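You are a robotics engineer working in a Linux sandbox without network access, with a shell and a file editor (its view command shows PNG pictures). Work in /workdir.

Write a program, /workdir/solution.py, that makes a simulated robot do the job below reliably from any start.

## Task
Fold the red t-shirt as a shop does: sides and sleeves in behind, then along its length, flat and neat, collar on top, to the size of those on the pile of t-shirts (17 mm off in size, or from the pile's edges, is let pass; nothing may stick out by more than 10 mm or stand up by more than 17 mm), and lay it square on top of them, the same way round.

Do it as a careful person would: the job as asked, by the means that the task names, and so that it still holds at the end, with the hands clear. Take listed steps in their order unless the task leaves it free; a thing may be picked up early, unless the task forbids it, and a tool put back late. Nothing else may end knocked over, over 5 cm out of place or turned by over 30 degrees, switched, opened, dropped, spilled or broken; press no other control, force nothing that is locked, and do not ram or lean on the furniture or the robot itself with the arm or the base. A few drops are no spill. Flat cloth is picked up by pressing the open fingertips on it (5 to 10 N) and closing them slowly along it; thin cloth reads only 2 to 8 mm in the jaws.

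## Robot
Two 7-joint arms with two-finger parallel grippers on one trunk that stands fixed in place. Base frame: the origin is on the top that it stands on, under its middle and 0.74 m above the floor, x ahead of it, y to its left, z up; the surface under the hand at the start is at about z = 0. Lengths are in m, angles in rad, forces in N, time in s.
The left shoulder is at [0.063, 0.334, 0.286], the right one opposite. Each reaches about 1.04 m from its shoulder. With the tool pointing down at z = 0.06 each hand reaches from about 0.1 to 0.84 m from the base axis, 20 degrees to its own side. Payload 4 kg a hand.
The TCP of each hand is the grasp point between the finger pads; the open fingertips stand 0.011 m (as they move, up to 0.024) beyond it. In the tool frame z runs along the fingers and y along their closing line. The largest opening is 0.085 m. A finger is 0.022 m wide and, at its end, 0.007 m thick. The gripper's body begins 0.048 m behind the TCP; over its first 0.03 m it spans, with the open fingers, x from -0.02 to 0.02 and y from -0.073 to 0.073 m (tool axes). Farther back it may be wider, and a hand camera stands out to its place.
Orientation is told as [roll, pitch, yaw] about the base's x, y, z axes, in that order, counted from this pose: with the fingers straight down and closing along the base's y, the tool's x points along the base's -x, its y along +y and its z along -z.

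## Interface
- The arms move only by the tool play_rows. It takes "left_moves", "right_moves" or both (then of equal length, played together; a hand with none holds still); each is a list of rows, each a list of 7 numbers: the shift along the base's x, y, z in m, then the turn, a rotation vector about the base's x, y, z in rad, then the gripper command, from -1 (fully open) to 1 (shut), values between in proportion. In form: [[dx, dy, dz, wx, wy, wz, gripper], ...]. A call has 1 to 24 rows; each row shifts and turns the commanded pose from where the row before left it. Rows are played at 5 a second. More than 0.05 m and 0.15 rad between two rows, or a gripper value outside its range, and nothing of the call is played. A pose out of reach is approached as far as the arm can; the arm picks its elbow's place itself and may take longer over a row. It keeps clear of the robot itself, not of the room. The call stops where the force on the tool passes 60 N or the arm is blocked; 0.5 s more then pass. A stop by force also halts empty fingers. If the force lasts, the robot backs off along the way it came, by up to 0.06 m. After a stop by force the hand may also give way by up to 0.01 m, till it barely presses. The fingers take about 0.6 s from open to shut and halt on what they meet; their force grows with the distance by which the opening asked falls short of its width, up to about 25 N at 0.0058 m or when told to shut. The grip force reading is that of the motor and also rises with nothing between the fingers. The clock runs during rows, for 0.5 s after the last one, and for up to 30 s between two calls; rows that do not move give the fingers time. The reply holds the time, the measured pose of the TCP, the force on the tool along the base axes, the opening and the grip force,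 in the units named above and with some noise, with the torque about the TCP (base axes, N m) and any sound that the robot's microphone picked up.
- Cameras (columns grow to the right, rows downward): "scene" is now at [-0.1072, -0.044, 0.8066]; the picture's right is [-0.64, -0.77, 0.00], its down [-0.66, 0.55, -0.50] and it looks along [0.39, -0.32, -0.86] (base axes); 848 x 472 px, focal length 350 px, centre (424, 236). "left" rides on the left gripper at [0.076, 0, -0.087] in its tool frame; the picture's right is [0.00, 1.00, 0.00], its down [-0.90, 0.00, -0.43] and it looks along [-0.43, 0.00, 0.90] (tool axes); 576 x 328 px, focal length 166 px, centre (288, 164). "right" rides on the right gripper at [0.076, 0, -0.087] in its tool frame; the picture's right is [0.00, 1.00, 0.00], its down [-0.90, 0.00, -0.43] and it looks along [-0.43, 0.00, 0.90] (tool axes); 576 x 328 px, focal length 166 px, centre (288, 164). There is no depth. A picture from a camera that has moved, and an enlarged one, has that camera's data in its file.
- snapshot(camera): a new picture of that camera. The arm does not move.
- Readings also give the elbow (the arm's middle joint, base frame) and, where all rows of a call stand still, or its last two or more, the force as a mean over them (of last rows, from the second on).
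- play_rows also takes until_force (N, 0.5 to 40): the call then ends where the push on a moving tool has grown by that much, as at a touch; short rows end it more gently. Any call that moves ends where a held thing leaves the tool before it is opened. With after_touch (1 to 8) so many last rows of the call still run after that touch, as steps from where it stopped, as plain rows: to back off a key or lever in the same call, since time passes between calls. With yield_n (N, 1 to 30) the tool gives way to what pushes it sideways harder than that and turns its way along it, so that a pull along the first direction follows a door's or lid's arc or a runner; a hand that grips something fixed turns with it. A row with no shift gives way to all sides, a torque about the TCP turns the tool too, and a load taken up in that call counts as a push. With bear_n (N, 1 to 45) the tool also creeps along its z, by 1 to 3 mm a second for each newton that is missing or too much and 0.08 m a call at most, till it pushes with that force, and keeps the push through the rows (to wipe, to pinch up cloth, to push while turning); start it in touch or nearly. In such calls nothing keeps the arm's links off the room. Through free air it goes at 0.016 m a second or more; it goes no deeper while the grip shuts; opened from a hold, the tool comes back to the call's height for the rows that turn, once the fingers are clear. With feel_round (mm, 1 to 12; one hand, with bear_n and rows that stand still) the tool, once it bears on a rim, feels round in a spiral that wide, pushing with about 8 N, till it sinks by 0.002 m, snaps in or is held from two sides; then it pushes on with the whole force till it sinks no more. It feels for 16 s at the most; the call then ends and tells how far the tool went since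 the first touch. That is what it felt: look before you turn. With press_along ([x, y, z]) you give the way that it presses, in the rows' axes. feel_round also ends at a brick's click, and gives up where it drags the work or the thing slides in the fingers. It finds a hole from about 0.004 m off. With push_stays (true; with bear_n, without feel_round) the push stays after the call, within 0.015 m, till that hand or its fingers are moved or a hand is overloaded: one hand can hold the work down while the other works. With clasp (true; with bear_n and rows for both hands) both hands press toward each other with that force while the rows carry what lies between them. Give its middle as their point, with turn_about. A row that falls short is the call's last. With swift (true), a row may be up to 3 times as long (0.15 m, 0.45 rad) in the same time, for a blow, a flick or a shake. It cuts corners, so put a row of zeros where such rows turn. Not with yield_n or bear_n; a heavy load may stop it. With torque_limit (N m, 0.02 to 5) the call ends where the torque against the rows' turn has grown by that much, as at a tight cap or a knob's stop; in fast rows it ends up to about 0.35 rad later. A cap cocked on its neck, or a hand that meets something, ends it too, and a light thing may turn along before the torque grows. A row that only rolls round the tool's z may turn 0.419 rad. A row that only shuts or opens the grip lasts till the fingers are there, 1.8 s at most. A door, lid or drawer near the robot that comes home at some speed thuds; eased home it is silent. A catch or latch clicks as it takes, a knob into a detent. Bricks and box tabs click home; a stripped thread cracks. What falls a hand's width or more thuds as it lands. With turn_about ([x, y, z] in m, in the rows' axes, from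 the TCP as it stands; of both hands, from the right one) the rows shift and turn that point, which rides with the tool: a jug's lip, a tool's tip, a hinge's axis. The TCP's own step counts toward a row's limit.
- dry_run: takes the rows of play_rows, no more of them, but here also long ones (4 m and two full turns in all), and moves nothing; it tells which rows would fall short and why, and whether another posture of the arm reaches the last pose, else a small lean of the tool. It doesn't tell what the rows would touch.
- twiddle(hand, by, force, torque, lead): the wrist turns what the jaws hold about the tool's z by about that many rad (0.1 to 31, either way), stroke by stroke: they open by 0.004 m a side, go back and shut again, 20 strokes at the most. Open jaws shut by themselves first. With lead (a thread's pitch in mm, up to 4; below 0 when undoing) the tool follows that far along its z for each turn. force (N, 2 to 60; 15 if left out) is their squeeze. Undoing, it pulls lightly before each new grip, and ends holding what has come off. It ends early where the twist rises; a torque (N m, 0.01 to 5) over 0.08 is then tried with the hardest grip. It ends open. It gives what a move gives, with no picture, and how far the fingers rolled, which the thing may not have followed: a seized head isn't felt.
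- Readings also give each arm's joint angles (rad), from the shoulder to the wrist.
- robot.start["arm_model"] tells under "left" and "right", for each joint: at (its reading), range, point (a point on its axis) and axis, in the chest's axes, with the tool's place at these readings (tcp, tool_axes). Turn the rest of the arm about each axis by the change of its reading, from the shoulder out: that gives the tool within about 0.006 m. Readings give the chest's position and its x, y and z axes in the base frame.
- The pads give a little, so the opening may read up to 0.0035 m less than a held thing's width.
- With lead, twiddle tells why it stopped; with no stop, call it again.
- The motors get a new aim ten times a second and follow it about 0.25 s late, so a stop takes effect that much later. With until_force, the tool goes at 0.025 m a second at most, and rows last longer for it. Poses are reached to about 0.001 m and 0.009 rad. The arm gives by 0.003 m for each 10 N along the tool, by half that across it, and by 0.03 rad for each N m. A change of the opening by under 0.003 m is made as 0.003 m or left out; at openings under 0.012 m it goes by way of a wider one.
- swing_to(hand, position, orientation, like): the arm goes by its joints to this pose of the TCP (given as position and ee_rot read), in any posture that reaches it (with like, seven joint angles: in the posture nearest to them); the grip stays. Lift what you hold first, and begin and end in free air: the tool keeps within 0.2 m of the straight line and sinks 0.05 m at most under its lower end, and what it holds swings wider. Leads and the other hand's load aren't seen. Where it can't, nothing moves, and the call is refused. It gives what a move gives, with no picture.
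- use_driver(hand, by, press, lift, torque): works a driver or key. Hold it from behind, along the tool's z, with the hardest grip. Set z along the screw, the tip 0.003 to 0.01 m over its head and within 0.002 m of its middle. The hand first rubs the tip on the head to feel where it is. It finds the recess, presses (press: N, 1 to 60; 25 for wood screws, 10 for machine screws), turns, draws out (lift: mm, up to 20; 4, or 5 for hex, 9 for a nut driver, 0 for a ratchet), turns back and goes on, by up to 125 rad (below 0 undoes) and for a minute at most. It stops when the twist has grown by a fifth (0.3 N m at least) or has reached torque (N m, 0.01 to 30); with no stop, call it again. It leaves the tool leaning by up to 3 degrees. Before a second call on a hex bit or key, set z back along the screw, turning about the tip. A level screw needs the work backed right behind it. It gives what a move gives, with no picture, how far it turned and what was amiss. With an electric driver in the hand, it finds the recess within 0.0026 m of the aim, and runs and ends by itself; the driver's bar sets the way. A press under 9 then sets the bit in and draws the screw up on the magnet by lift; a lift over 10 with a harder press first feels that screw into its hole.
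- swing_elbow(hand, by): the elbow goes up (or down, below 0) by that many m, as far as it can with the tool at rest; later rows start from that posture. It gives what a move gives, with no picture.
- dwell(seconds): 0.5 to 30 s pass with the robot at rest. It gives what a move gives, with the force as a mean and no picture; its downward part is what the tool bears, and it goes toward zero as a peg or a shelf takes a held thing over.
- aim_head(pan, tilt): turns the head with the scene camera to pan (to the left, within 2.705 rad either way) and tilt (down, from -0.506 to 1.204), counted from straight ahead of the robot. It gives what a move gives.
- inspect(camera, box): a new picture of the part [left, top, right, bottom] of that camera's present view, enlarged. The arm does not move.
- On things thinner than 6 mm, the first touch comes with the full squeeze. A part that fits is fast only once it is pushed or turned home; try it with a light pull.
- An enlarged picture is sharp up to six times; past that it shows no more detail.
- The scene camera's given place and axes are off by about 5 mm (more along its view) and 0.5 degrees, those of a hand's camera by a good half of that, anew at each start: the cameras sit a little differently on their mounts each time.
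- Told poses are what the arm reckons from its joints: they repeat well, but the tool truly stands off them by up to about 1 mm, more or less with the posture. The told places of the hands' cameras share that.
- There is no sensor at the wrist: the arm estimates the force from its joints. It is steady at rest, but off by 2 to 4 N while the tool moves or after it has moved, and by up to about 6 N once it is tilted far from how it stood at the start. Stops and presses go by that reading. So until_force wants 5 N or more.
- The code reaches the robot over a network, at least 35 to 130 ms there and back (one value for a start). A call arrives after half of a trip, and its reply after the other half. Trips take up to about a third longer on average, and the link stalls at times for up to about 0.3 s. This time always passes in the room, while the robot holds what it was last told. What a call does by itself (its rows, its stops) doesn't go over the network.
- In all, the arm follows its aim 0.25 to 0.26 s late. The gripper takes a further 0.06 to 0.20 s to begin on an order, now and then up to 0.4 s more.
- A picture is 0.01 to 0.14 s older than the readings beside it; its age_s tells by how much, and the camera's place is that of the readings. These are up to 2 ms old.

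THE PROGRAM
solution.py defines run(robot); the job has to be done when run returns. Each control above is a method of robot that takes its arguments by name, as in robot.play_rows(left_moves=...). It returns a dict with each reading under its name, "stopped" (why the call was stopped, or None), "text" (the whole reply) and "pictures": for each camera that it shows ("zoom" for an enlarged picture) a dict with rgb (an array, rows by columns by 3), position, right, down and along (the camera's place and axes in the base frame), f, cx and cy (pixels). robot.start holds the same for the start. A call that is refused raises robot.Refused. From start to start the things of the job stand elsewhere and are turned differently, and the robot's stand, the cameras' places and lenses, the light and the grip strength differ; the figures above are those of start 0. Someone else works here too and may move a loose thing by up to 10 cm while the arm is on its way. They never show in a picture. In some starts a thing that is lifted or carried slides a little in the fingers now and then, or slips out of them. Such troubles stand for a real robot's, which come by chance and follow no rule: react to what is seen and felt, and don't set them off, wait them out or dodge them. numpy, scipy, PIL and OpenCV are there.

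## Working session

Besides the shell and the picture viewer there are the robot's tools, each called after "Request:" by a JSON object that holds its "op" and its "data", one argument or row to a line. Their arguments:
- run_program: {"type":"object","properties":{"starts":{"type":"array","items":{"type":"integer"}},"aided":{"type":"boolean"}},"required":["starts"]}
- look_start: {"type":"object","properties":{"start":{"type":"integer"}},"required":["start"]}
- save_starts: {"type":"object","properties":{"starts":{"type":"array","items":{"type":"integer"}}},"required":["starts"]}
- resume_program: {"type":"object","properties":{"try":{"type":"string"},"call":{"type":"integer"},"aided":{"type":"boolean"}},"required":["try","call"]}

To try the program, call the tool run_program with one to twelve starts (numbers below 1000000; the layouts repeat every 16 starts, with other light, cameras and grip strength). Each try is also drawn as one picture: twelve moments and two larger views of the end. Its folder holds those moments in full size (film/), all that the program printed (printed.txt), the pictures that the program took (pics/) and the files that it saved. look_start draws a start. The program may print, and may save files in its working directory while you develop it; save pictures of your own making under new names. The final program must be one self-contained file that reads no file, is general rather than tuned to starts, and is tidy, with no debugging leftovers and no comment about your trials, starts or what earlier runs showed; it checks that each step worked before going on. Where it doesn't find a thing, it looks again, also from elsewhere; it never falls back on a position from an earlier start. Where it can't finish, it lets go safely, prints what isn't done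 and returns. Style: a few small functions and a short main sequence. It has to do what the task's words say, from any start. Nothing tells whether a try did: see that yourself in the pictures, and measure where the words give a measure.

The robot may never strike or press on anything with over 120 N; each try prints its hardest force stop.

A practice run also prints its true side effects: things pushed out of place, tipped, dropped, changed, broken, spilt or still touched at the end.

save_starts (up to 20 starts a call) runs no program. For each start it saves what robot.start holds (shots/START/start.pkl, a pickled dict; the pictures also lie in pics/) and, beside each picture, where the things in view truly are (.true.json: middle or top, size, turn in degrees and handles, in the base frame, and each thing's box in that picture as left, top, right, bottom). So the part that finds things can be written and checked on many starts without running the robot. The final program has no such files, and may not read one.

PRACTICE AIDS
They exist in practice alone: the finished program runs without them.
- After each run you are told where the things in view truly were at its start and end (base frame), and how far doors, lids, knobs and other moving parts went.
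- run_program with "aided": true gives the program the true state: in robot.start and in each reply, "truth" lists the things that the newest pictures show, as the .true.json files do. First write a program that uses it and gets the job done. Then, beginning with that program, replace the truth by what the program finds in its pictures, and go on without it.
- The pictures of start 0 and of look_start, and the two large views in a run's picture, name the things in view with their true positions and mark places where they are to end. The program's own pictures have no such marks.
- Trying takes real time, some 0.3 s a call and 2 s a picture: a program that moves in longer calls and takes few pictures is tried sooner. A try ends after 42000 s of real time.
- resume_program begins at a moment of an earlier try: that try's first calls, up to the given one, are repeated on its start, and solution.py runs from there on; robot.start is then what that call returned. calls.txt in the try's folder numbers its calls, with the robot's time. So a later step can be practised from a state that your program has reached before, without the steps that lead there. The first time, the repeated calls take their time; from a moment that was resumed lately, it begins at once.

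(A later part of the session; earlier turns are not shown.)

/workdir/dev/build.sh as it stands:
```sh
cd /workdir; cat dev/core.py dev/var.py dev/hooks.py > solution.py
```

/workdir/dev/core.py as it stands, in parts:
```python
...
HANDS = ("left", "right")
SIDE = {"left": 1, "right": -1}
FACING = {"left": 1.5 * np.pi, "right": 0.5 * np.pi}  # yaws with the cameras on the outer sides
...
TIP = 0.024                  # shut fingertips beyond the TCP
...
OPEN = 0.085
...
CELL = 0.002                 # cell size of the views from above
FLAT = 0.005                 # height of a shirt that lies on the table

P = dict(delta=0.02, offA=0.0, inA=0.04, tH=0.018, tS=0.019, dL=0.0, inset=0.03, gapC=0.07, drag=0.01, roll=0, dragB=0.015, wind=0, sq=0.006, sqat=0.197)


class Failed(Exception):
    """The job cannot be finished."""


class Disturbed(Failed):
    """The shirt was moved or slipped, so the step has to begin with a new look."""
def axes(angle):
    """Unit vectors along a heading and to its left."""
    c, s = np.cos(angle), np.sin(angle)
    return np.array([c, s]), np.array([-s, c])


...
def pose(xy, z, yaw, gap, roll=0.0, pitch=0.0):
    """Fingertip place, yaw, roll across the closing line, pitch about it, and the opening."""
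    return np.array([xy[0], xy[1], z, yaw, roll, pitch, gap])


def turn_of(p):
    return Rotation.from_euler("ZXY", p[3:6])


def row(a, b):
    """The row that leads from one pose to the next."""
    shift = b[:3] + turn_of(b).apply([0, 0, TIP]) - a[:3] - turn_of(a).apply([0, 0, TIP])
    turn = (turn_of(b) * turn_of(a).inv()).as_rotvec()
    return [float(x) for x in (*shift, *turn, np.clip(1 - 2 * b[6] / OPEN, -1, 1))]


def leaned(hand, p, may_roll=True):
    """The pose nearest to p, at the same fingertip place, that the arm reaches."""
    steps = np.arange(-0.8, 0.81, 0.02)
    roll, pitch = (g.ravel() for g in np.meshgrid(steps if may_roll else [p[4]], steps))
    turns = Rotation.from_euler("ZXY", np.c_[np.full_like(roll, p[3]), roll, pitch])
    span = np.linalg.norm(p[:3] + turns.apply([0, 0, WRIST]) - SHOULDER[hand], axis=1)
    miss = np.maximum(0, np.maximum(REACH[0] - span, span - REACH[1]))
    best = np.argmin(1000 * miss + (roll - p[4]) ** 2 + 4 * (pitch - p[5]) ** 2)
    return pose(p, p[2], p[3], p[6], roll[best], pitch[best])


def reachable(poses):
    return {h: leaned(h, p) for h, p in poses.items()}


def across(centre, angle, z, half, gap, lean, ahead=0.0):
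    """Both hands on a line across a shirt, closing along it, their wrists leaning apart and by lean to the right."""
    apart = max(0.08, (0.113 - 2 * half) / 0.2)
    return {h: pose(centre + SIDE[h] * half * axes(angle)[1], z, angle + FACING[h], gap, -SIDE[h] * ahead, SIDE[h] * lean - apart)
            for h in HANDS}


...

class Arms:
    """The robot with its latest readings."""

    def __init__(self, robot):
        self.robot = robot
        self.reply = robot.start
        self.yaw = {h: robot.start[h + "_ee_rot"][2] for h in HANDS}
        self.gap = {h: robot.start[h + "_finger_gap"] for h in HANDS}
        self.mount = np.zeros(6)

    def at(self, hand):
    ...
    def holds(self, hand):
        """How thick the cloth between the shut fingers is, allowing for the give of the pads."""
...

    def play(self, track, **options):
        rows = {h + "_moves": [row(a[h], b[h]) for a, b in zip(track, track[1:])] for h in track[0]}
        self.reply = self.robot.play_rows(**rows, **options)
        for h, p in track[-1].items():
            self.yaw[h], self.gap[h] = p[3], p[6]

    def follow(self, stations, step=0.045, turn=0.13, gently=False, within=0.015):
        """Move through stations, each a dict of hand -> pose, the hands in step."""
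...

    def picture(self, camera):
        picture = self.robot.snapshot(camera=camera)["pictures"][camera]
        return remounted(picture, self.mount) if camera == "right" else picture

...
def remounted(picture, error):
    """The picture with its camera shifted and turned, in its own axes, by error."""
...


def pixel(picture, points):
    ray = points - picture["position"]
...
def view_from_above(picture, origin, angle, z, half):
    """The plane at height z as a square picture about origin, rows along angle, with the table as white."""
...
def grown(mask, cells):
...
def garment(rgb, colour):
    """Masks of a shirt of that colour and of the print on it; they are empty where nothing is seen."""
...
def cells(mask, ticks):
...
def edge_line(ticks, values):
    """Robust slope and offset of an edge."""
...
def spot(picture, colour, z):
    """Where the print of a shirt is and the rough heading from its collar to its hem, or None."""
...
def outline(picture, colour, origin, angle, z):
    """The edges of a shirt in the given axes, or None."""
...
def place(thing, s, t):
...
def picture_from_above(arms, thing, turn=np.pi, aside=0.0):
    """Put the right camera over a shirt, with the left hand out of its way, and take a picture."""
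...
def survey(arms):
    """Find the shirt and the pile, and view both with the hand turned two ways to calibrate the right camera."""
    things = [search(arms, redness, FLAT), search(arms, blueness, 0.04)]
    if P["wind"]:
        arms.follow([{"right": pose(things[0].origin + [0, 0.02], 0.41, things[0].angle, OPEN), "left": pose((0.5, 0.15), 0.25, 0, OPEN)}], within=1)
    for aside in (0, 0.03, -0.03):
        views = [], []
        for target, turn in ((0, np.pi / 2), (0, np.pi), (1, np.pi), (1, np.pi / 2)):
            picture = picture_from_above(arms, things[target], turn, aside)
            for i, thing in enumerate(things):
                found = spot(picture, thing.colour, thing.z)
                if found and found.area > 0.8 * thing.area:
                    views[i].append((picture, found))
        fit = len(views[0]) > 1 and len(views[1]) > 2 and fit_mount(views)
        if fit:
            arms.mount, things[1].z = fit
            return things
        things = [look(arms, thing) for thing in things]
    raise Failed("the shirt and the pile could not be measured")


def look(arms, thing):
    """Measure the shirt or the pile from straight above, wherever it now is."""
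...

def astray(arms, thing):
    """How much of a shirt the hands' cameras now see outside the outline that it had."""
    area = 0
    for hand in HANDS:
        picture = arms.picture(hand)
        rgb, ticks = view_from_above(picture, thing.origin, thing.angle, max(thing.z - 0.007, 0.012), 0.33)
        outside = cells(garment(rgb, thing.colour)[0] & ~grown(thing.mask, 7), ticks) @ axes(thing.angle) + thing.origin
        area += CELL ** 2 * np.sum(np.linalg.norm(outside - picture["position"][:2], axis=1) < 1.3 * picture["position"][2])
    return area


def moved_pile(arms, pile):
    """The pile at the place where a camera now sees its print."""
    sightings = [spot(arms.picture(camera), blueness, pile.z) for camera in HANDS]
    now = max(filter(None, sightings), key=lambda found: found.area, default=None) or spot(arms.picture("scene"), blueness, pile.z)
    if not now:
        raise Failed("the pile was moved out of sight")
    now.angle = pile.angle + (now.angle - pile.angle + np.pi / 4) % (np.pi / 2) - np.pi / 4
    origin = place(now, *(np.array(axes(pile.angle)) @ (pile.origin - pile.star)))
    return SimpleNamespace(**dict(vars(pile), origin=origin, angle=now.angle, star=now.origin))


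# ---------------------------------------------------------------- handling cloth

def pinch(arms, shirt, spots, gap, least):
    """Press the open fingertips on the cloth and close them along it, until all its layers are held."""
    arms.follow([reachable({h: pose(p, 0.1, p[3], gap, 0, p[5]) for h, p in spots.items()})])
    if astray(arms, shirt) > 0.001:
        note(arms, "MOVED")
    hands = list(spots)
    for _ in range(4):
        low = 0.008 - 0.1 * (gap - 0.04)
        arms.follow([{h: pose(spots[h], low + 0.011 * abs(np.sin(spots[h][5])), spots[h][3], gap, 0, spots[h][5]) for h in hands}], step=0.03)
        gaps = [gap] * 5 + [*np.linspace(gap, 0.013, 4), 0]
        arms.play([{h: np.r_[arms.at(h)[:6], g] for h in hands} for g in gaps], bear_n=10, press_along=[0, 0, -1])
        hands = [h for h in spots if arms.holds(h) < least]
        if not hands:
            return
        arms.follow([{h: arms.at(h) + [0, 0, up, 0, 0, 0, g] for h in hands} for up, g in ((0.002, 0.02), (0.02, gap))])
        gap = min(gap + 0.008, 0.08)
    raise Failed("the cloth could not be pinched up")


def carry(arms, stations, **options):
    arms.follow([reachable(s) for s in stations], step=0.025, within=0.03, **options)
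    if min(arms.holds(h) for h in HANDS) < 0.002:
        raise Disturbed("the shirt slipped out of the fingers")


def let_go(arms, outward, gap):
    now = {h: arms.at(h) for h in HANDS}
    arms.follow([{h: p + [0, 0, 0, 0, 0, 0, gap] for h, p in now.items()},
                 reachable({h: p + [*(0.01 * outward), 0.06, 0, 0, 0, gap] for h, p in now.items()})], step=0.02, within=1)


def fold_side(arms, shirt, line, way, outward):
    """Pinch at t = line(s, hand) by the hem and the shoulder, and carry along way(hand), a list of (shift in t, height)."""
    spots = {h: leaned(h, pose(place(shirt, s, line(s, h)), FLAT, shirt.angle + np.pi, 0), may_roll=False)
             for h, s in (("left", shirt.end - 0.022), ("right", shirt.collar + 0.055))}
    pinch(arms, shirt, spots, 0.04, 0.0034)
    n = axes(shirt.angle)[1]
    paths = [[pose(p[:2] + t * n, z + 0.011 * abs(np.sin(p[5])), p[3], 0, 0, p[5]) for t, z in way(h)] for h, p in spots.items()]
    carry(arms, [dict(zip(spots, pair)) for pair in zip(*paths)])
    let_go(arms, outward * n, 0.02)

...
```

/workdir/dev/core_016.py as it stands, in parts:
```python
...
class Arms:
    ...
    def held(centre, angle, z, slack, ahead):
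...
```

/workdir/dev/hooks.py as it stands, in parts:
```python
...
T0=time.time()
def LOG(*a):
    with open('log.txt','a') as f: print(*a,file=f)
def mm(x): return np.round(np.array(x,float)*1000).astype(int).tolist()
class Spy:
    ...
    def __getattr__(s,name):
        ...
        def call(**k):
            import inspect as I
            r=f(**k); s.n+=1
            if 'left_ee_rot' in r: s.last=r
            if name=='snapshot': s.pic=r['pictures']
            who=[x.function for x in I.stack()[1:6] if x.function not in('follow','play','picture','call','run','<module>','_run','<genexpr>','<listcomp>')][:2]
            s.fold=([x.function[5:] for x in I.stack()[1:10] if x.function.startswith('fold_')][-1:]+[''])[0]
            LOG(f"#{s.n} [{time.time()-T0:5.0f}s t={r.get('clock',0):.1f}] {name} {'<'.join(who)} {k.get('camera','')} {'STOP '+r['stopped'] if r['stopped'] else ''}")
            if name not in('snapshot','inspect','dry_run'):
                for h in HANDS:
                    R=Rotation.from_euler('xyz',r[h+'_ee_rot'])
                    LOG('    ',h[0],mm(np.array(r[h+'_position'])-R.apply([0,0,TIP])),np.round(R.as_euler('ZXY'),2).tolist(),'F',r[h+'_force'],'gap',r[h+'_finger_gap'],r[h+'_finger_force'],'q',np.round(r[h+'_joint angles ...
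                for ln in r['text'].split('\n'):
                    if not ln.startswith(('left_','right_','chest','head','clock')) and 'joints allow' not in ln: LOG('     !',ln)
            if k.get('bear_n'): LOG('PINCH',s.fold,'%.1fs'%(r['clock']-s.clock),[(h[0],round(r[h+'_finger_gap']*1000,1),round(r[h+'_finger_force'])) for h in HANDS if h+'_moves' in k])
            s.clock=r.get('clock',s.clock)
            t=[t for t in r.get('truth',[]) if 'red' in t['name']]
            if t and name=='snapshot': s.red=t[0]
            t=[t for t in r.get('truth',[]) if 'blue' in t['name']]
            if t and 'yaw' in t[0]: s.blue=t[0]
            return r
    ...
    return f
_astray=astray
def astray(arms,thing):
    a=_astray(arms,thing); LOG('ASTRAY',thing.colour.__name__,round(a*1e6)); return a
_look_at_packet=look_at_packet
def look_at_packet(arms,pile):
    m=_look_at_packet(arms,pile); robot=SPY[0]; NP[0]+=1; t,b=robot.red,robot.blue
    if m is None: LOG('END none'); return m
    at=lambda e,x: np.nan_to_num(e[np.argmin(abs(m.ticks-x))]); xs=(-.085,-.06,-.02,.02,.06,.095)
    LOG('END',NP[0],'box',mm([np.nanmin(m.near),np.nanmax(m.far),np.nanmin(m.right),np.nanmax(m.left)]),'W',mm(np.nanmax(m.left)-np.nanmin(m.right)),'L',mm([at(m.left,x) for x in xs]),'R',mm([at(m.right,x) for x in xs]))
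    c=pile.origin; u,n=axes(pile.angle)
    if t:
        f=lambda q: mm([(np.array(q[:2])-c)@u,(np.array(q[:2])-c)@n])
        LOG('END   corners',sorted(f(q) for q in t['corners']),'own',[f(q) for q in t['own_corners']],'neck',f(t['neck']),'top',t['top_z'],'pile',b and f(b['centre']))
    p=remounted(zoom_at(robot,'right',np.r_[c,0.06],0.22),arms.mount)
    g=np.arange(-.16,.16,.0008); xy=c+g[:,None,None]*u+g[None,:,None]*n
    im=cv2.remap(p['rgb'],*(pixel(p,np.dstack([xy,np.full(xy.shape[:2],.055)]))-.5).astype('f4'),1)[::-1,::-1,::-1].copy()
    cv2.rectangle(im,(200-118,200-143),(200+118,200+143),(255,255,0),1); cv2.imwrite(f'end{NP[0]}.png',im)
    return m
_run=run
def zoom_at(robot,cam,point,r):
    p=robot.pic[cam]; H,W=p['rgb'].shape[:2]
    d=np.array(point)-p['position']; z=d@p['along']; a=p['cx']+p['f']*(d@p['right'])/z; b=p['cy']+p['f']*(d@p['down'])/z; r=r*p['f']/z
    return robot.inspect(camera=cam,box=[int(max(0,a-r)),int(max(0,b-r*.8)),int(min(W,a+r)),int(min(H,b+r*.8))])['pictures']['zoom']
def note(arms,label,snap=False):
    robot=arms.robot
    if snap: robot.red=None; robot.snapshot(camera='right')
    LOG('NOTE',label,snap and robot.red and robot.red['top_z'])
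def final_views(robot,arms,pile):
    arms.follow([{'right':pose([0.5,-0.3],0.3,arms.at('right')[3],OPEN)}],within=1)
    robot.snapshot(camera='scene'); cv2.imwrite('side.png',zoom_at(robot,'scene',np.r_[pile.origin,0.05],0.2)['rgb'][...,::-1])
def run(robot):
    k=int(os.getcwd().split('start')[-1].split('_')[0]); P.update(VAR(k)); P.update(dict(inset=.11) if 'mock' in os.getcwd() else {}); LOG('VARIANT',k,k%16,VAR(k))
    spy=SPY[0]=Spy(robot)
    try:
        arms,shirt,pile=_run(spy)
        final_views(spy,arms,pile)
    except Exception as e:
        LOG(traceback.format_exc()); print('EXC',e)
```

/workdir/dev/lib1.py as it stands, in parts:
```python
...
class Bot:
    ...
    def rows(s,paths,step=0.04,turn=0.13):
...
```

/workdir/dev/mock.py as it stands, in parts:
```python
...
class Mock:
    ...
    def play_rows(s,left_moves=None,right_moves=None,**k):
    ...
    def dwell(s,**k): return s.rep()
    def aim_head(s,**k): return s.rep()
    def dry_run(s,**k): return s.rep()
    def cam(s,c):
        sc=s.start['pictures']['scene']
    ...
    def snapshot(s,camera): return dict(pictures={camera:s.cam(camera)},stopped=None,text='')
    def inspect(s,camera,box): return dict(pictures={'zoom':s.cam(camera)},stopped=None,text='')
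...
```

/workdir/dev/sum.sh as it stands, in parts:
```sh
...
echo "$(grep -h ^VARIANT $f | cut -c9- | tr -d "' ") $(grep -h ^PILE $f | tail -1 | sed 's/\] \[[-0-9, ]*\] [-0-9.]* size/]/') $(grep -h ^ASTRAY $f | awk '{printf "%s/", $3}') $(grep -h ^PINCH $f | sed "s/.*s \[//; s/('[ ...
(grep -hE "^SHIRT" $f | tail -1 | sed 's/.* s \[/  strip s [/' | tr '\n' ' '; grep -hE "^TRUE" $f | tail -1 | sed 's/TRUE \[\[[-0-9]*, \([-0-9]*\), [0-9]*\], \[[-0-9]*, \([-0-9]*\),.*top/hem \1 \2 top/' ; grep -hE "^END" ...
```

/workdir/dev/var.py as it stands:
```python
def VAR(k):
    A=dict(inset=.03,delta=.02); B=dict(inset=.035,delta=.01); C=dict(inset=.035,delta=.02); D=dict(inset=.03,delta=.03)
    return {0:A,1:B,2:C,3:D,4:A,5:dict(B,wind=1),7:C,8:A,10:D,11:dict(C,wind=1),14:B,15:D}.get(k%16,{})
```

```bash
cd /workdir && python - <<'E'
s=open('dev/core_020.py').read()
def rep(a,b,cnt=1):
    global s
    assert s.count(a)>=1,a
    s=s.replace(a,b) if cnt==0 else s.replace(a,b,cnt)
def cut(a,b,new):
    global s
    i=s.index(a); j=s.index(b,i) if b else len(s)
    s=s[:i]+new+s[j:]
cut('P = dict(','class Failed','''SPREAD = {"left": 0.014, "right": 0.006}  # room left at the hem and the shoulder for the cloth to spread
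INSET = 0.035                # how far in from its sides the folded strip is pinched
SLACK = 0.007                # how far each hand gives inward while the strip hangs
TUCK = 0.015


''')
rep('FLAT = 0.005                 # height of a shirt that lies on the table\n\n','FLAT = 0.005                 # height of a shirt that lies on the table\n')
cut('def row(a, b):','def leaned','''def rows(track):
    """The rows that lead the hands along a track, a list of dicts of hand -> pose."""
    def row(a, b):
        shift = b[:3] + turn_of(b).apply([0, 0, TIP]) - a[:3] - turn_of(a).apply([0, 0, TIP])
        turn = (turn_of(b) * turn_of(a).inv()).as_rotvec()
        return [float(x) for x in (*shift, *turn, np.clip(1 - 2 * b[6] / OPEN, -1, 1))]
    return {h + "_moves": [row(a[h], b[h]) for a, b in zip(track, track[1:])] for h in track[0]}


''')
cut('def across(','class Arms','''def across(centre, angle, z, half, gap, lean):
    """Both hands on a line across a shirt, closing along it, their wrists leaning apart and by lean to the right."""
    apart = max(0.08, (0.113 - 2 * half) / 0.2)
    return reachable({h: pose(centre + SIDE[h] * half * axes(angle)[1], z, angle + FACING[h], gap, 0, SIDE[h] * lean - apart) for h in HANDS})


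''')
rep('''        self.mount = np.zeros(6)
''','''        self.mount = np.zeros(6)  # error of the right camera's place on its hand
        self.trail = []           # the way that the held cloth has come
''')
rep('''        rows = {h + "_moves": [row(a[h], b[h]) for a, b in zip(track, track[1:])] for h in track[0]}
        self.reply = self.robot.play_rows(**rows, **options)
''','''        self.reply = self.robot.play_rows(**rows(track), **options)
''')
rep('''    def picture(self, camera):''','''    def free_lean(self, places):
        """The least lean, with some to spare, at which both hands get across all these places."""
        for lean in sorted(np.arange(-0.6, 0.61, 0.05), key=abs):
            track = [{h: self.at(h) for h in HANDS}] + [across(*where, 0, lean) for where in places]
            if "fall short" not in self.robot.dry_run(**rows(track))["text"]:
                return 1.08 * lean
        raise Failed("the hands cannot reach over the pile")

    def picture(self, camera):''')
rep('''    if P["wind"]:
        arms.follow([{"right": pose(things[0].origin + [0, 0.02], 0.41, things[0].angle, OPEN), "left": pose((0.5, 0.15), 0.25, 0, OPEN)}], within=1)
''','')
cut('def astray(','def moved_pile','''def astray(arms, thing):
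    """Whether the hands' cameras now see a shirt outside the outline that it had."""
    area = 0
    for hand in HANDS:
        picture = arms.picture(hand)
        rgb, ticks = view_from_above(picture, thing.origin, thing.angle, max(thing.z - 0.007, 0.012), 0.33)
        outside = cells(garment(rgb, thing.colour)[0] & ~grown(thing.mask, 7), ticks) @ axes(thing.angle) + thing.origin
        area += CELL ** 2 * np.sum(np.linalg.norm(outside - picture["position"][:2], axis=1) < 1.3 * picture["position"][2])
    return area > 0.001


''')
cut('def pinch(',None,'''def pinch(arms, shirt, spots, gap, least):
    """Press the open fingertips on the cloth and close them along it, until all its layers are held."""
    arms.follow([reachable({h: pose(p, 0.1, p[3], gap, 0, p[5]) for h, p in spots.items()})])
    if astray(arms, shirt):
        raise Disturbed("the shirt was moved")
    hands = HANDS
    for _ in range(4):
        low = 0.008 - 0.1 * (gap - 0.04)
        arms.follow([{h: pose(spots[h], low + 0.011 * abs(np.sin(spots[h][5])), spots[h][3], gap, 0, spots[h][5]) for h in hands}], step=0.03)
        gaps = [gap] * 5 + [*np.linspace(gap, 0.013, 4), 0]
        arms.play([{h: np.r_[arms.at(h)[:6], g] for h in hands} for g in gaps], bear_n=10, press_along=[0, 0, -1])
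        arms.trail = [{h: arms.at(h) + [0, 0, 0.005, 0, 0, 0, 0] for h in HANDS}]
        hands = [h for h in HANDS if arms.holds(h) < least]
        if not hands:
            return
        arms.follow([{h: arms.at(h) + [0, 0, up, 0, 0, 0, g] for h in hands} for up, g in ((0.002, 0.02), (0.02, gap))])
        gap = min(gap + 0.008, 0.08)
    raise Disturbed("the cloth could not be pinched up")


def carry(arms, stations, **options):
    arms.trail += stations
    arms.follow(stations, step=0.025, within=0.03, **options)
    if min(arms.holds(h) for h in HANDS) < 0.002:
        raise Disturbed("the shirt slipped out of the fingers")


def let_go(arms, outward, gap):
    now, arms.trail = {h: arms.at(h) for h in HANDS}, []
    arms.follow([{h: np.r_[p[:6], gap] for h, p in now.items()},
                 reachable({h: np.r_[p[:2] + 0.01 * outward, p[2] + 0.06, p[3:6], gap] for h, p in now.items()})], step=0.02, within=1)


def put_back(arms):
    """Retrace the way with whatever is still held, and let go where it was taken."""
    if arms.trail:
        distances = [sum(np.linalg.norm(arms.at(h)[:3] - p[:3]) for h, p in station.items()) for station in arms.trail]
        with suppress(Disturbed):
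            arms.follow(arms.trail[np.argmin(distances)::-1], step=0.025, within=1)
        let_go(arms, np.zeros(2), 0.03)


# ---------------------------------------------------------------- folding

def fold_side(arms, shirt, line, way, outward):
    """Pinch at t = line(s, hand) by the hem and the shoulder, and carry along way(hand), a list of (shift in t, height)."""
    spots = {h: leaned(h, pose(place(shirt, s, line(s, h)), FLAT, shirt.angle + np.pi, 0), may_roll=False)
             for h, s in (("left", shirt.end - 0.022), ("right", shirt.collar + 0.055))}
    pinch(arms, shirt, spots, 0.04, 0.0034)
    n = axes(shirt.angle)[1]
    paths = [[pose(p[:2] + t * n, z + 0.011 * abs(np.sin(p[5])), p[3], 0, 0, p[5]) for t, z in way(h)] for h, p in spots.items()]
    carry(arms, [reachable(dict(zip(spots, pair))) for pair in zip(*paths)])
    let_go(arms, outward * n, 0.02)


def fold_left_side(arms, shirt, pile):
    """Lift the fold line, draw it back from the pile and lay it down over the hanging side."""
    flap = np.nanmax(shirt.left) - pile.width / 2 - 0.013
    pile_points = cells(pile.mask, pile.ticks) @ axes(pile.angle) + pile.origin
    room = np.min((pile_points - shirt.origin) @ axes(shirt.angle)[1]) - pile.width / 2 - 0.02
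    back = np.clip(flap + 0.035 - room, 0.04, 0.12)
    way = [(-0.3 * back, 0.08), (-back, flap + 0.025), (-back, flap + 0.005), (flap - back - 0.025, 0.03), (flap - back + 0.035, 0.012)]
    fold_side(arms, shirt, lambda s, h: (pile.width - SPREAD[h]) / 2, lambda h: way, 1)


def fold_right_side(arms, shirt, pile):
    """Raise the fold line about the first fold, as a page is turned, and lay it back over the hanging side."""
    part = (shirt.ticks > shirt.collar + 0.05) & (shirt.ticks < shirt.end - 0.02)
    edge = edge_line(shirt.ticks[part], shirt.left[part])
    width = {h: pile.width - SPREAD[h] for h in HANDS}

    def way(hand):
        hinge, radius = width[hand] - 0.01, width[hand] - 0.025
        arc = [(hinge - radius * np.cos(a), FLAT + radius * np.sin(a)) for a in np.radians([25, 50, 70, 88])]
        return arc + [(hinge - 0.02, radius - 0.005), (0.04, 0.03), (-0.005, 0.012)]
    fold_side(arms, shirt, lambda s, h: np.polyval(edge, s) - width[h], way, -1)


def fold_onto_pile(arms, shirt, pile):
    """Lift the strip one pile's length from its collar, set its hem on the pile and lay it forward, doubled."""
    s, gap = shirt.collar + pile.length, 0.07
    near = np.abs(shirt.ticks - s) < 0.015
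    left, right = np.nanmedian(shirt.left[near]), np.nanmedian(shirt.right[near])
    centre, half = place(shirt, s, (left + right) / 2), (left - right) / 2 - INSET
    slack, hang, top = max(half - SLACK, 0.036), pile.length - gap / 2 + 0.005, pile.z + 0.002
    end = pile.length / 2 - 0.55 * gap + 0.004
    start = end - hang + 0.005
    lift = [(centre, shirt.angle, z, w) for z, w in ((0.04, half), (0.13, slack), (top + hang + 0.03, slack))]

    def lay():
        return [(place(pile, s, 0), pile.angle, top + z, w) for s, z, w in (
            (start, hang + 0.03, slack), (start, hang, slack), (start + 0.035, hang - 0.025, slack),
            (end - 0.1, 0.115, slack), (end - 0.025, 0.04, half), (end, 0.02, half))]
    arms.follow([across(centre, shirt.angle, 0.25, 0.12, OPEN, 0)], within=1)
    lean = arms.free_lean(lift + lay())
    pinch(arms, shirt, across(centre, shirt.angle, FLAT, half, 0, 0.8 * lean), gap, 0.0062)
    carry(arms, [across(*station, 0, 0.8 * lean) for station in lift], gently=True)
    carry(arms, [across(*lay()[0], 0, lean)], turn=0.07, gently=True)
    if astray(arms, pile):
        follow_pile(arms, pile)
        lean = arms.free_lean(lay())
        carry(arms, [across(*lay()[0], 0, lean)], turn=0.07, gently=True)
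    arms.robot.dwell(seconds=1.5)
    carry(arms, [across(*station, 0, lean) for station in lay()[1:]], gently=True)
    let_go(arms, axes(pile.angle)[0], 0.025)


def fold_due(shirt, pile, length):
    """The first fold that the shirt, as it now lies, still lacks."""
    if shirt.length < 0.85 * length:
        raise Failed("the shirt lies crumpled")
    if np.nanmax(shirt.left) > pile.width / 2 + 0.035:
        return fold_left_side
    if np.nanmax(shirt.left - shirt.right) > pile.width + 0.025:
        return fold_right_side
    return fold_onto_pile


def fold_shirt(arms):
    """Make the folds, each after a new look, and return the pile that the shirt then lies on."""
    shirt, pile = survey(arms)
    length = 0
    for _ in range(8):
        pile, shirt = look(arms, pile), look(arms, shirt)
        length = max(length, shirt.length)
        fold = fold_due(shirt, pile, length)
        try:
            fold(arms, shirt, pile)
            if fold is fold_onto_pile:
                return pile
        except Disturbed as trouble:
            print(f"Looking again: {trouble}")
            put_back(arms)
    raise Failed("the folds would not hold")


# ---------------------------------------------------------------- finishing

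def pat_flat(arms, pile):
    """Press the fingertips down on the fold and over the tucked sleeves."""
    pats = [(0.09, 0, 0.07, 0, 0.008), (0.02, 0.017, 0.053, 0.05, 0.01), (0.02, -0.017, 0.053, 0.05, 0.01),
            (-0.035, -0.017, 0.053, 0.05, 0.012), (-0.035, 0.017, 0.053, 0.05, 0.012)]
    lean = arms.free_lean([(place(pile, s, t), pile.angle, pile.z + up, half) for s, t, half, _, _ in pats for up in (0.06, 0.01)])
    for s, t, half, gap, z in pats:
        high, low = (across(place(pile, s, t), pile.angle, pile.z + z + up + 0.011 * abs(np.sin(lean)), half, gap, lean) for up in (0.05, 0))
        arms.follow([high], within=1)
        arms.follow([low, low, high], step=0.02, within=1)


def look_at_packet(arms, pile):
    """The folded shirt's outline in the pile's axes, each side as seen from straight above it."""
    views = [outline(picture_from_above(arms, pile, aside=t), redness, pile.origin, pile.angle, pile.z + 0.015) for t in (0.07, -0.07)]
    if not all(views):
        raise Failed("the shirt does not lie on the pile")
    views[1].left = views[0].left
    return views[1]


def overhangs(packet, pile):
    """For each side, how far the packet reaches past the pile or past its own edge, and where along it."""
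    found = {}
    for hand, edge in (("left", packet.left), ("right", -packet.right)):
        widest = np.nanmax(edge)
        found[hand] = widest - min(pile.width / 2, np.nanpercentile(edge, 60)), packet.ticks[edge > widest - 0.004].mean()
    return found


def tuck_in(arms, pile, where):
    """Push the packet's sides in with the sides of the fingers, at s = where[hand]."""
    def beside(out, up):
        return reachable({h: pose(place(pile, np.clip(s, -0.06, 0.06), SIDE[h] * (pile.width / 2 + 0.011 + out)), pile.z + up,
                                  pile.angle + FACING[h], 0.05, 0, -0.05) for h, s in where.items()})
    arms.follow([across(pile.origin, pile.angle, pile.z + 0.2, 0.12, 0.05, 0)], within=1)
    arms.follow([beside(0.045, 0.15), beside(0.045, -0.006)], within=1)
    arms.follow([beside(0.02, -0.006), beside(0.007, 0.002), beside(-TUCK, 0.002), beside(-TUCK, 0.002), beside(0.025, 0.002)], step=0.01, within=1)
    arms.follow([beside(0.03, 0.08)], within=1)


def neaten(arms, pile):
    """Pat the packet flat and tuck in what sticks out; return its outline."""
    pat_flat(arms, pile)
    packet = look_at_packet(arms, pile)
    for _ in range(2):
        where = {h: s for h, (out, s) in overhangs(packet, pile).items() if out > 0.008}
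        if not where:
            break
        tuck_in(arms, pile, where)
        packet = look_at_packet(arms, pile)
    return packet


def faults(packet, pile):
    edges = np.array([[np.nanmax(packet.left), -np.nanmin(packet.right)], [np.nanmax(packet.far), -np.nanmin(packet.near)]])
    beyond = edges - np.array([[pile.width], [pile.length]]) / 2
    checks = {"it is not the size of the pile": np.abs(beyond.sum(1)).max() > 0.017,
              "it is not square on the pile": np.abs(beyond).max() > 0.017,
              "a side sticks out": max(out for out, _ in overhangs(packet, pile).values()) > 0.01}
    return [fault for fault, found in checks.items() if found]


def run(robot):
    arms = Arms(robot)
    try:
        pile = fold_shirt(arms)
        wrong = faults(neaten(arms, pile), pile)
        print("Not done: the shirt is folded on the pile, but " + " and ".join(wrong) if wrong else "Done: the shirt lies folded on the pile")
    except (Failed, robot.Refused) as trouble:
        print(f"Not done: {trouble}")
        with suppress(Failed, robot.Refused):
            put_back(arms)
''')
cut('def moved_pile','# ---------------------------------------------------------------- handling','''def follow_pile(arms, pile):
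    """Set the pile's place to where a camera now sees its print."""
    sightings = [spot(arms.picture(camera), blueness, pile.z) for camera in HANDS]
    now = max(filter(None, sightings), key=lambda found: found.area, default=None) or spot(arms.picture("scene"), blueness, pile.z)
    if not now:
        raise Disturbed("the pile was moved out of sight")
    now.angle = pile.angle + (now.angle - pile.angle + np.pi / 4) % (np.pi / 2) - np.pi / 4
    pile.origin, pile.angle = place(now, *(np.array(axes(pile.angle)) @ (pile.origin - pile.star))), now.angle


''')
open('dev/core.py','w').write(s)

h=open('dev/hooks.py').read()
open('dev/hooks_020.py','w').write(h)
i=h.index('_astray=astray')
h=h[:i]+'''_astray=astray
def astray(arms,thing):
    a=_astray(arms,thing); LOG('ASTRAY',thing.colour.__name__,int(a)); return a
_free=Arms.free_lean
def _fl(self,places):
    l=_free(self,places); LOG('LEAN %.2f'%l); return l
Arms.free_lean=_fl
_look_at_packet=look_at_packet
def look_at_packet(arms,pile):
    m=_look_at_packet(arms,pile); robot=SPY[0]; NP[0]+=1; t,b=robot.red,robot.blue
    at=lambda e,x: np.nan_to_num(e[np.argmin(abs(m.ticks-x))]); xs=(-.085,-.06,-.02,.02,.06,.095)
    LOG('END',NP[0],'box',mm([np.nanmin(m.near),np.nanmax(m.far),np.nanmin(m.right),np.nanmax(m.left)]),'W',mm(np.nanmax(m.left)-np.nanmin(m.right)),'L',mm([at(m.left,x) for x in xs]),'R',mm([at(m.right,x) for x in xs]),'over',mm([v[0] for v in overhangs(m,pile).values()]))
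    c=pile.origin; u,n=axes(pile.angle)
    if t:
        f=lambda q: mm([(np.array(q[:2])-c)@u,(np.array(q[:2])-c)@n])
        LOG('END   corners',sorted(f(q) for q in t['corners']),'own',[f(q) for q in t['own_corners']],'neck',f(t['neck']),'top',t['top_z'],'pile',b and f(b['centre']))
    picture_from_above(arms,pile)
    p=remounted(zoom_at(robot,'right',np.r_[c,0.06],0.22),arms.mount)
    g=np.arange(-.16,.16,.0008); xy=c+g[:,None,None]*u+g[None,:,None]*n
    im=cv2.remap(p['rgb'],*(pixel(p,np.dstack([xy,np.full(xy.shape[:2],.055)]))-.5).astype('f4'),1)[::-1,::-1,::-1].copy()
    cv2.rectangle(im,(200-118,200-143),(200+118,200+143),(255,255,0),1); cv2.imwrite(f'end{NP[0]}.png',im)
    ST['arms'],ST['pile']=arms,pile
    return m
ST={}
_run=run
def zoom_at(robot,cam,point,r):
    p=robot.pic[cam]; H,W=p['rgb'].shape[:2]
    d=np.array(point)-p['position']; z=d@p['along']; a=p['cx']+p['f']*(d@p['right'])/z; b=p['cy']+p['f']*(d@p['down'])/z; r=r*p['f']/z
    return robot.inspect(camera=cam,box=[int(max(0,a-r)),int(max(0,b-r*.8)),int(min(W,a+r)),int(min(H,b+r*.8))])['pictures']['zoom']
def final_views(robot,arms,pile):
    arms.follow([{'right':pose([0.5,-0.3],0.3,arms.at('right')[3],OPEN)}],within=1)
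    robot.snapshot(camera='scene'); cv2.imwrite('side.png',zoom_at(robot,'scene',np.r_[pile.origin,0.05],0.2)['rgb'][...,::-1])
# forced troubles
def once(key):
    if ST.get(key): ST[key]=None; LOG('NOTE FORCED',key); return True
_fls=fold_left_side; _fop=fold_onto_pile; _carry=carry
def fold_left_side(arms,shirt,pile):
    if once('shift_shirt'): shirt.origin=shirt.origin+[0.03,0.03]
    return _fls(arms,shirt,pile)
def fold_onto_pile(arms,shirt,pile):
    d=ST.get('shift_pile')
    if once('shift_pile'): pile.origin=pile.origin+d; pile.star=pile.star+d
    return _fop(arms,shirt,pile)
def carry(arms,stations,**o):
    key='slip_'+SPY[0].fold; d=ST.get(key)
    if once(key):
        hand,n=d; _carry(arms,stations[:n],**o); p=arms.at(hand); arms.follow([{hand:p+[0,0,0,0,0,0,.03]}]*3+[{hand:p}]*3); raise Disturbed('forced slip')
    return _carry(arms,stations,**o)
_print=print
def print(*a,**k):
    if k: return _print(*a,**k)
    LOG('PRINT',*a); _print(*a)
def run(robot):
    k=int(os.getcwd().split('start')[-1].split('_')[0]); v=VAR(k); LOG('VARIANT',k,k%16,v)
    for a,b in v.items(): (globals() if a.isupper() else ST)[a]=dict(zip(HANDS,b)) if a=='SPREAD' else b
    spy=SPY[0]=Spy(robot)
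    try:
        _run(spy)
        if 'arms' in ST: final_views(spy,ST['arms'],ST['pile'])
    except Exception as e:
        LOG(traceback.format_exc()); print('EXC',e)
'''
h=h.replace("def LOG(*a):\n    with open('log.txt','a') as f: print(*a,file=f)","def LOG(*a):\n    with open('log.txt','a') as f: print(*a,file=f)")
h=h.replace("if x.function.startswith('fold_')][-1:]","if x.function.startswith('fold_') and x.function not in('fold_shirt','fold_side')][-1:]")
open('dev/hooks.py','w').write(h)
open('dev/var.py','w').write('''def VAR(k):
    A=dict(SPREAD=(.014,.006)); B=dict(SPREAD=(.02,.004)); C=dict(SPREAD=(.02,.01))
    return {0:A,1:B,2:C,3:A,4:dict(B,shift_shirt=1),5:B,6:dict(C,shift_pile=[.04,-.04]),8:A,9:C,12:dict(A,slip_left_side=('left',1)),13:B,15:C}.get(k%16,{})
''')
m=open('dev/mock.py').read()
m=m.replace("def dry_run(s,**k): return s.rep()","def dry_run(s,**k):\n        assert all(len(v)<=24 for v in k.values()); return s.rep()")
open('dev/mock.py','w').write(m)
E
sed -i 's/NOTE .\*MOVED|MEASURE/NOTE|PRINT|LEAN [-0]*\\.*[1-9]|LEAN -*0\\.0*[1-9]|MEASURE/' dev/sum.sh
bash dev/build.sh; python dev/mock.py 5 8 4; grep -E "PRINT|Error|NOTE|SHIRT" /tmp/mock_start4/log.txt | head -20; python -m pyflakes dev/core.py 2>&1 | head
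```

```text
Not done: the folds would not hold
5 done t=157
Not done: the folds would not hold
8 done t=150
Looking again: the shirt was moved
Not done: the folds would not hold
4 done t=150
SHIRT [297, -311] -9.5 s [-171, 279] L [153, 255, 167, 167, 167, 167] R [-85, -139, -165, -165, -165, -165]
NOTE FORCED shift_shirt
PRINT Looking again: the shirt was moved
SHIRT [296, -311] -9.5 s [-171, 279] L [153, 255, 167, 167, 167, 167] R [-85, -139, -165, -165, -165, -165]
SHIRT [296, -311] -9.5 s [-171, 279] L [153, 255, 167, 167, 167, 167] R [-85, -139, -165, -165, -165, -165]
SHIRT [296, -311] -9.5 s [-171, 279] L [153, 255, 167, 167, 167, 167] R [-85, -139, -165, -165, -165, -165]
SHIRT [296, -311] -9.5 s [-171, 279] L [153, 255, 167, 167, 167, 167] R [-85, -139, -165, -165, -165, -165]
SHIRT [296, -311] -9.5 s [-171, 279] L [153, 255, 167, 167, 167, 167] R [-85, -139, -165, -165, -165, -165]
SHIRT [296, -311] -9.5 s [-171, 279] L [153, 255, 167, 167, 167, 167] R [-85, -139, -165, -165, -165, -165]
SHIRT [296, -311] -9.5 s [-171, 279] L [153, 255, 167, 167, 167, 167] R [-85, -139, -165, -165, -165, -165]
SHIRT [296, -311] -9.5 s [-171, 279] L [153, 255, 167, 167, 167, 167] R [-85, -139, -165, -165, -165, -165]
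PRINT Not done: the folds would not hold
python3.13: No module named pyflakes
```

```bash
cd /workdir && cat >> dev/hooks.py <<'E'
if 'mock' in os.getcwd():
    _due=fold_due; SEQ=[fold_left_side,fold_left_side,fold_right_side,fold_onto_pile]; INSET=.11
    def fold_due(*a): _due(*a); return SEQ.pop(0) if SEQ else fold_onto_pile
    _outline=outline
    def outline(p,c,o,a,z):
        m=_outline(p,blueness if z>.03 else c,o,a,z if z<.03 else .0)
        if c is redness and z>.03 and m: m.left=m.left+.01
        return m
    _survey=survey
E
bash dev/build.sh; python dev/mock.py 5 8 6 12; grep -hE "PRINT|Error|NOTE|END|PILE" /tmp/mock_start6/log.txt /tmp/mock_start12/log.txt | cut -c1-200 | head -40
```

```text
Not done: the shirt does not lie on the pile
5 done t=115
Not done: the shirt does not lie on the pile
8 done t=116
Not done: the shirt does not lie on the pile
6 done t=117
Looking again: forced slip
Not done: the shirt does not lie on the pile
12 done t=117
PILE  [364, 191] 121.4 size [183, 230, 5]
PILE  [365, 191] 121.4 size [183, 230, 5]
PILE  [365, 191] 121.3 size [183, 230, 5]
PILE  [365, 191] 121.3 size [183, 230, 5]
NOTE FORCED shift_pile
PRINT Not done: the shirt does not lie on the pile
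PILE  [314, 203] 115.7 size [185, 234, 5]
PILE  [316, 203] 116.3 size [186, 234, 5]
NOTE FORCED slip_left_side
PRINT Looking again: forced slip
PILE  [316, 203] 116.2 size [185, 234, 5]
PILE  [315, 203] 116.0 size [185, 234, 5]
PILE  [316, 203] 115.9 size [185, 234, 5]
PRINT Not done: the shirt does not lie on the pile
```

```bash
cd /workdir && sed -i 's/blueness if z>.03 else c,o,a,z if z<.03 else .0/blueness if z>.015 else c,o,a,z if z<.015 else .0/; s/c is redness and z>.03 and m/c is redness and z>.015 and m/' dev/hooks.py && bash dev/build.sh; python dev/mock.py 5 8 6; grep -hE "PRINT|Error|NOTE|END|PILE|ASTRAY|follow_pile" /tmp/mock_start6/log.txt | cut -c1-200 | head -40
```

```text
Not done: the shirt is folded on the pile, but a side sticks out
5 done t=148
Not done: the shirt is folded on the pile, but a side sticks out
8 done t=153
Not done: the shirt is folded on the pile, but a side sticks out
6 done t=152
PILE  [364, 191] 121.4 size [183, 230, 5]
ASTRAY redness 0
PILE  [365, 191] 121.4 size [183, 230, 5]
ASTRAY redness 0
PILE  [365, 191] 121.3 size [183, 230, 5]
ASTRAY redness 0
PILE  [365, 191] 121.3 size [183, 230, 5]
NOTE FORCED shift_pile
ASTRAY redness 0
ASTRAY blueness 1
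#60 [    3s t=0.0] snapshot follow_pile<fold_onto_pile left 
#61 [    3s t=0.0] snapshot follow_pile<fold_onto_pile right 
END 1 box [-113, 115, -89, 103] W 192 L [103, 103, 103, 99, 97, 95] R [-87, -89, -89, -89, -87, -85] over [12, 0]
END 2 box [-113, 115, -89, 103] W 192 L [103, 103, 103, 99, 97, 95] R [-87, -89, -89, -89, -87, -85] over [12, 0]
END 3 box [-113, 115, -89, 103] W 192 L [103, 103, 103, 99, 97, 95] R [-87, -89, -89, -89, -87, -85] over [12, 0]
PRINT Not done: the shirt is folded on the pile, but a side sticks out
```

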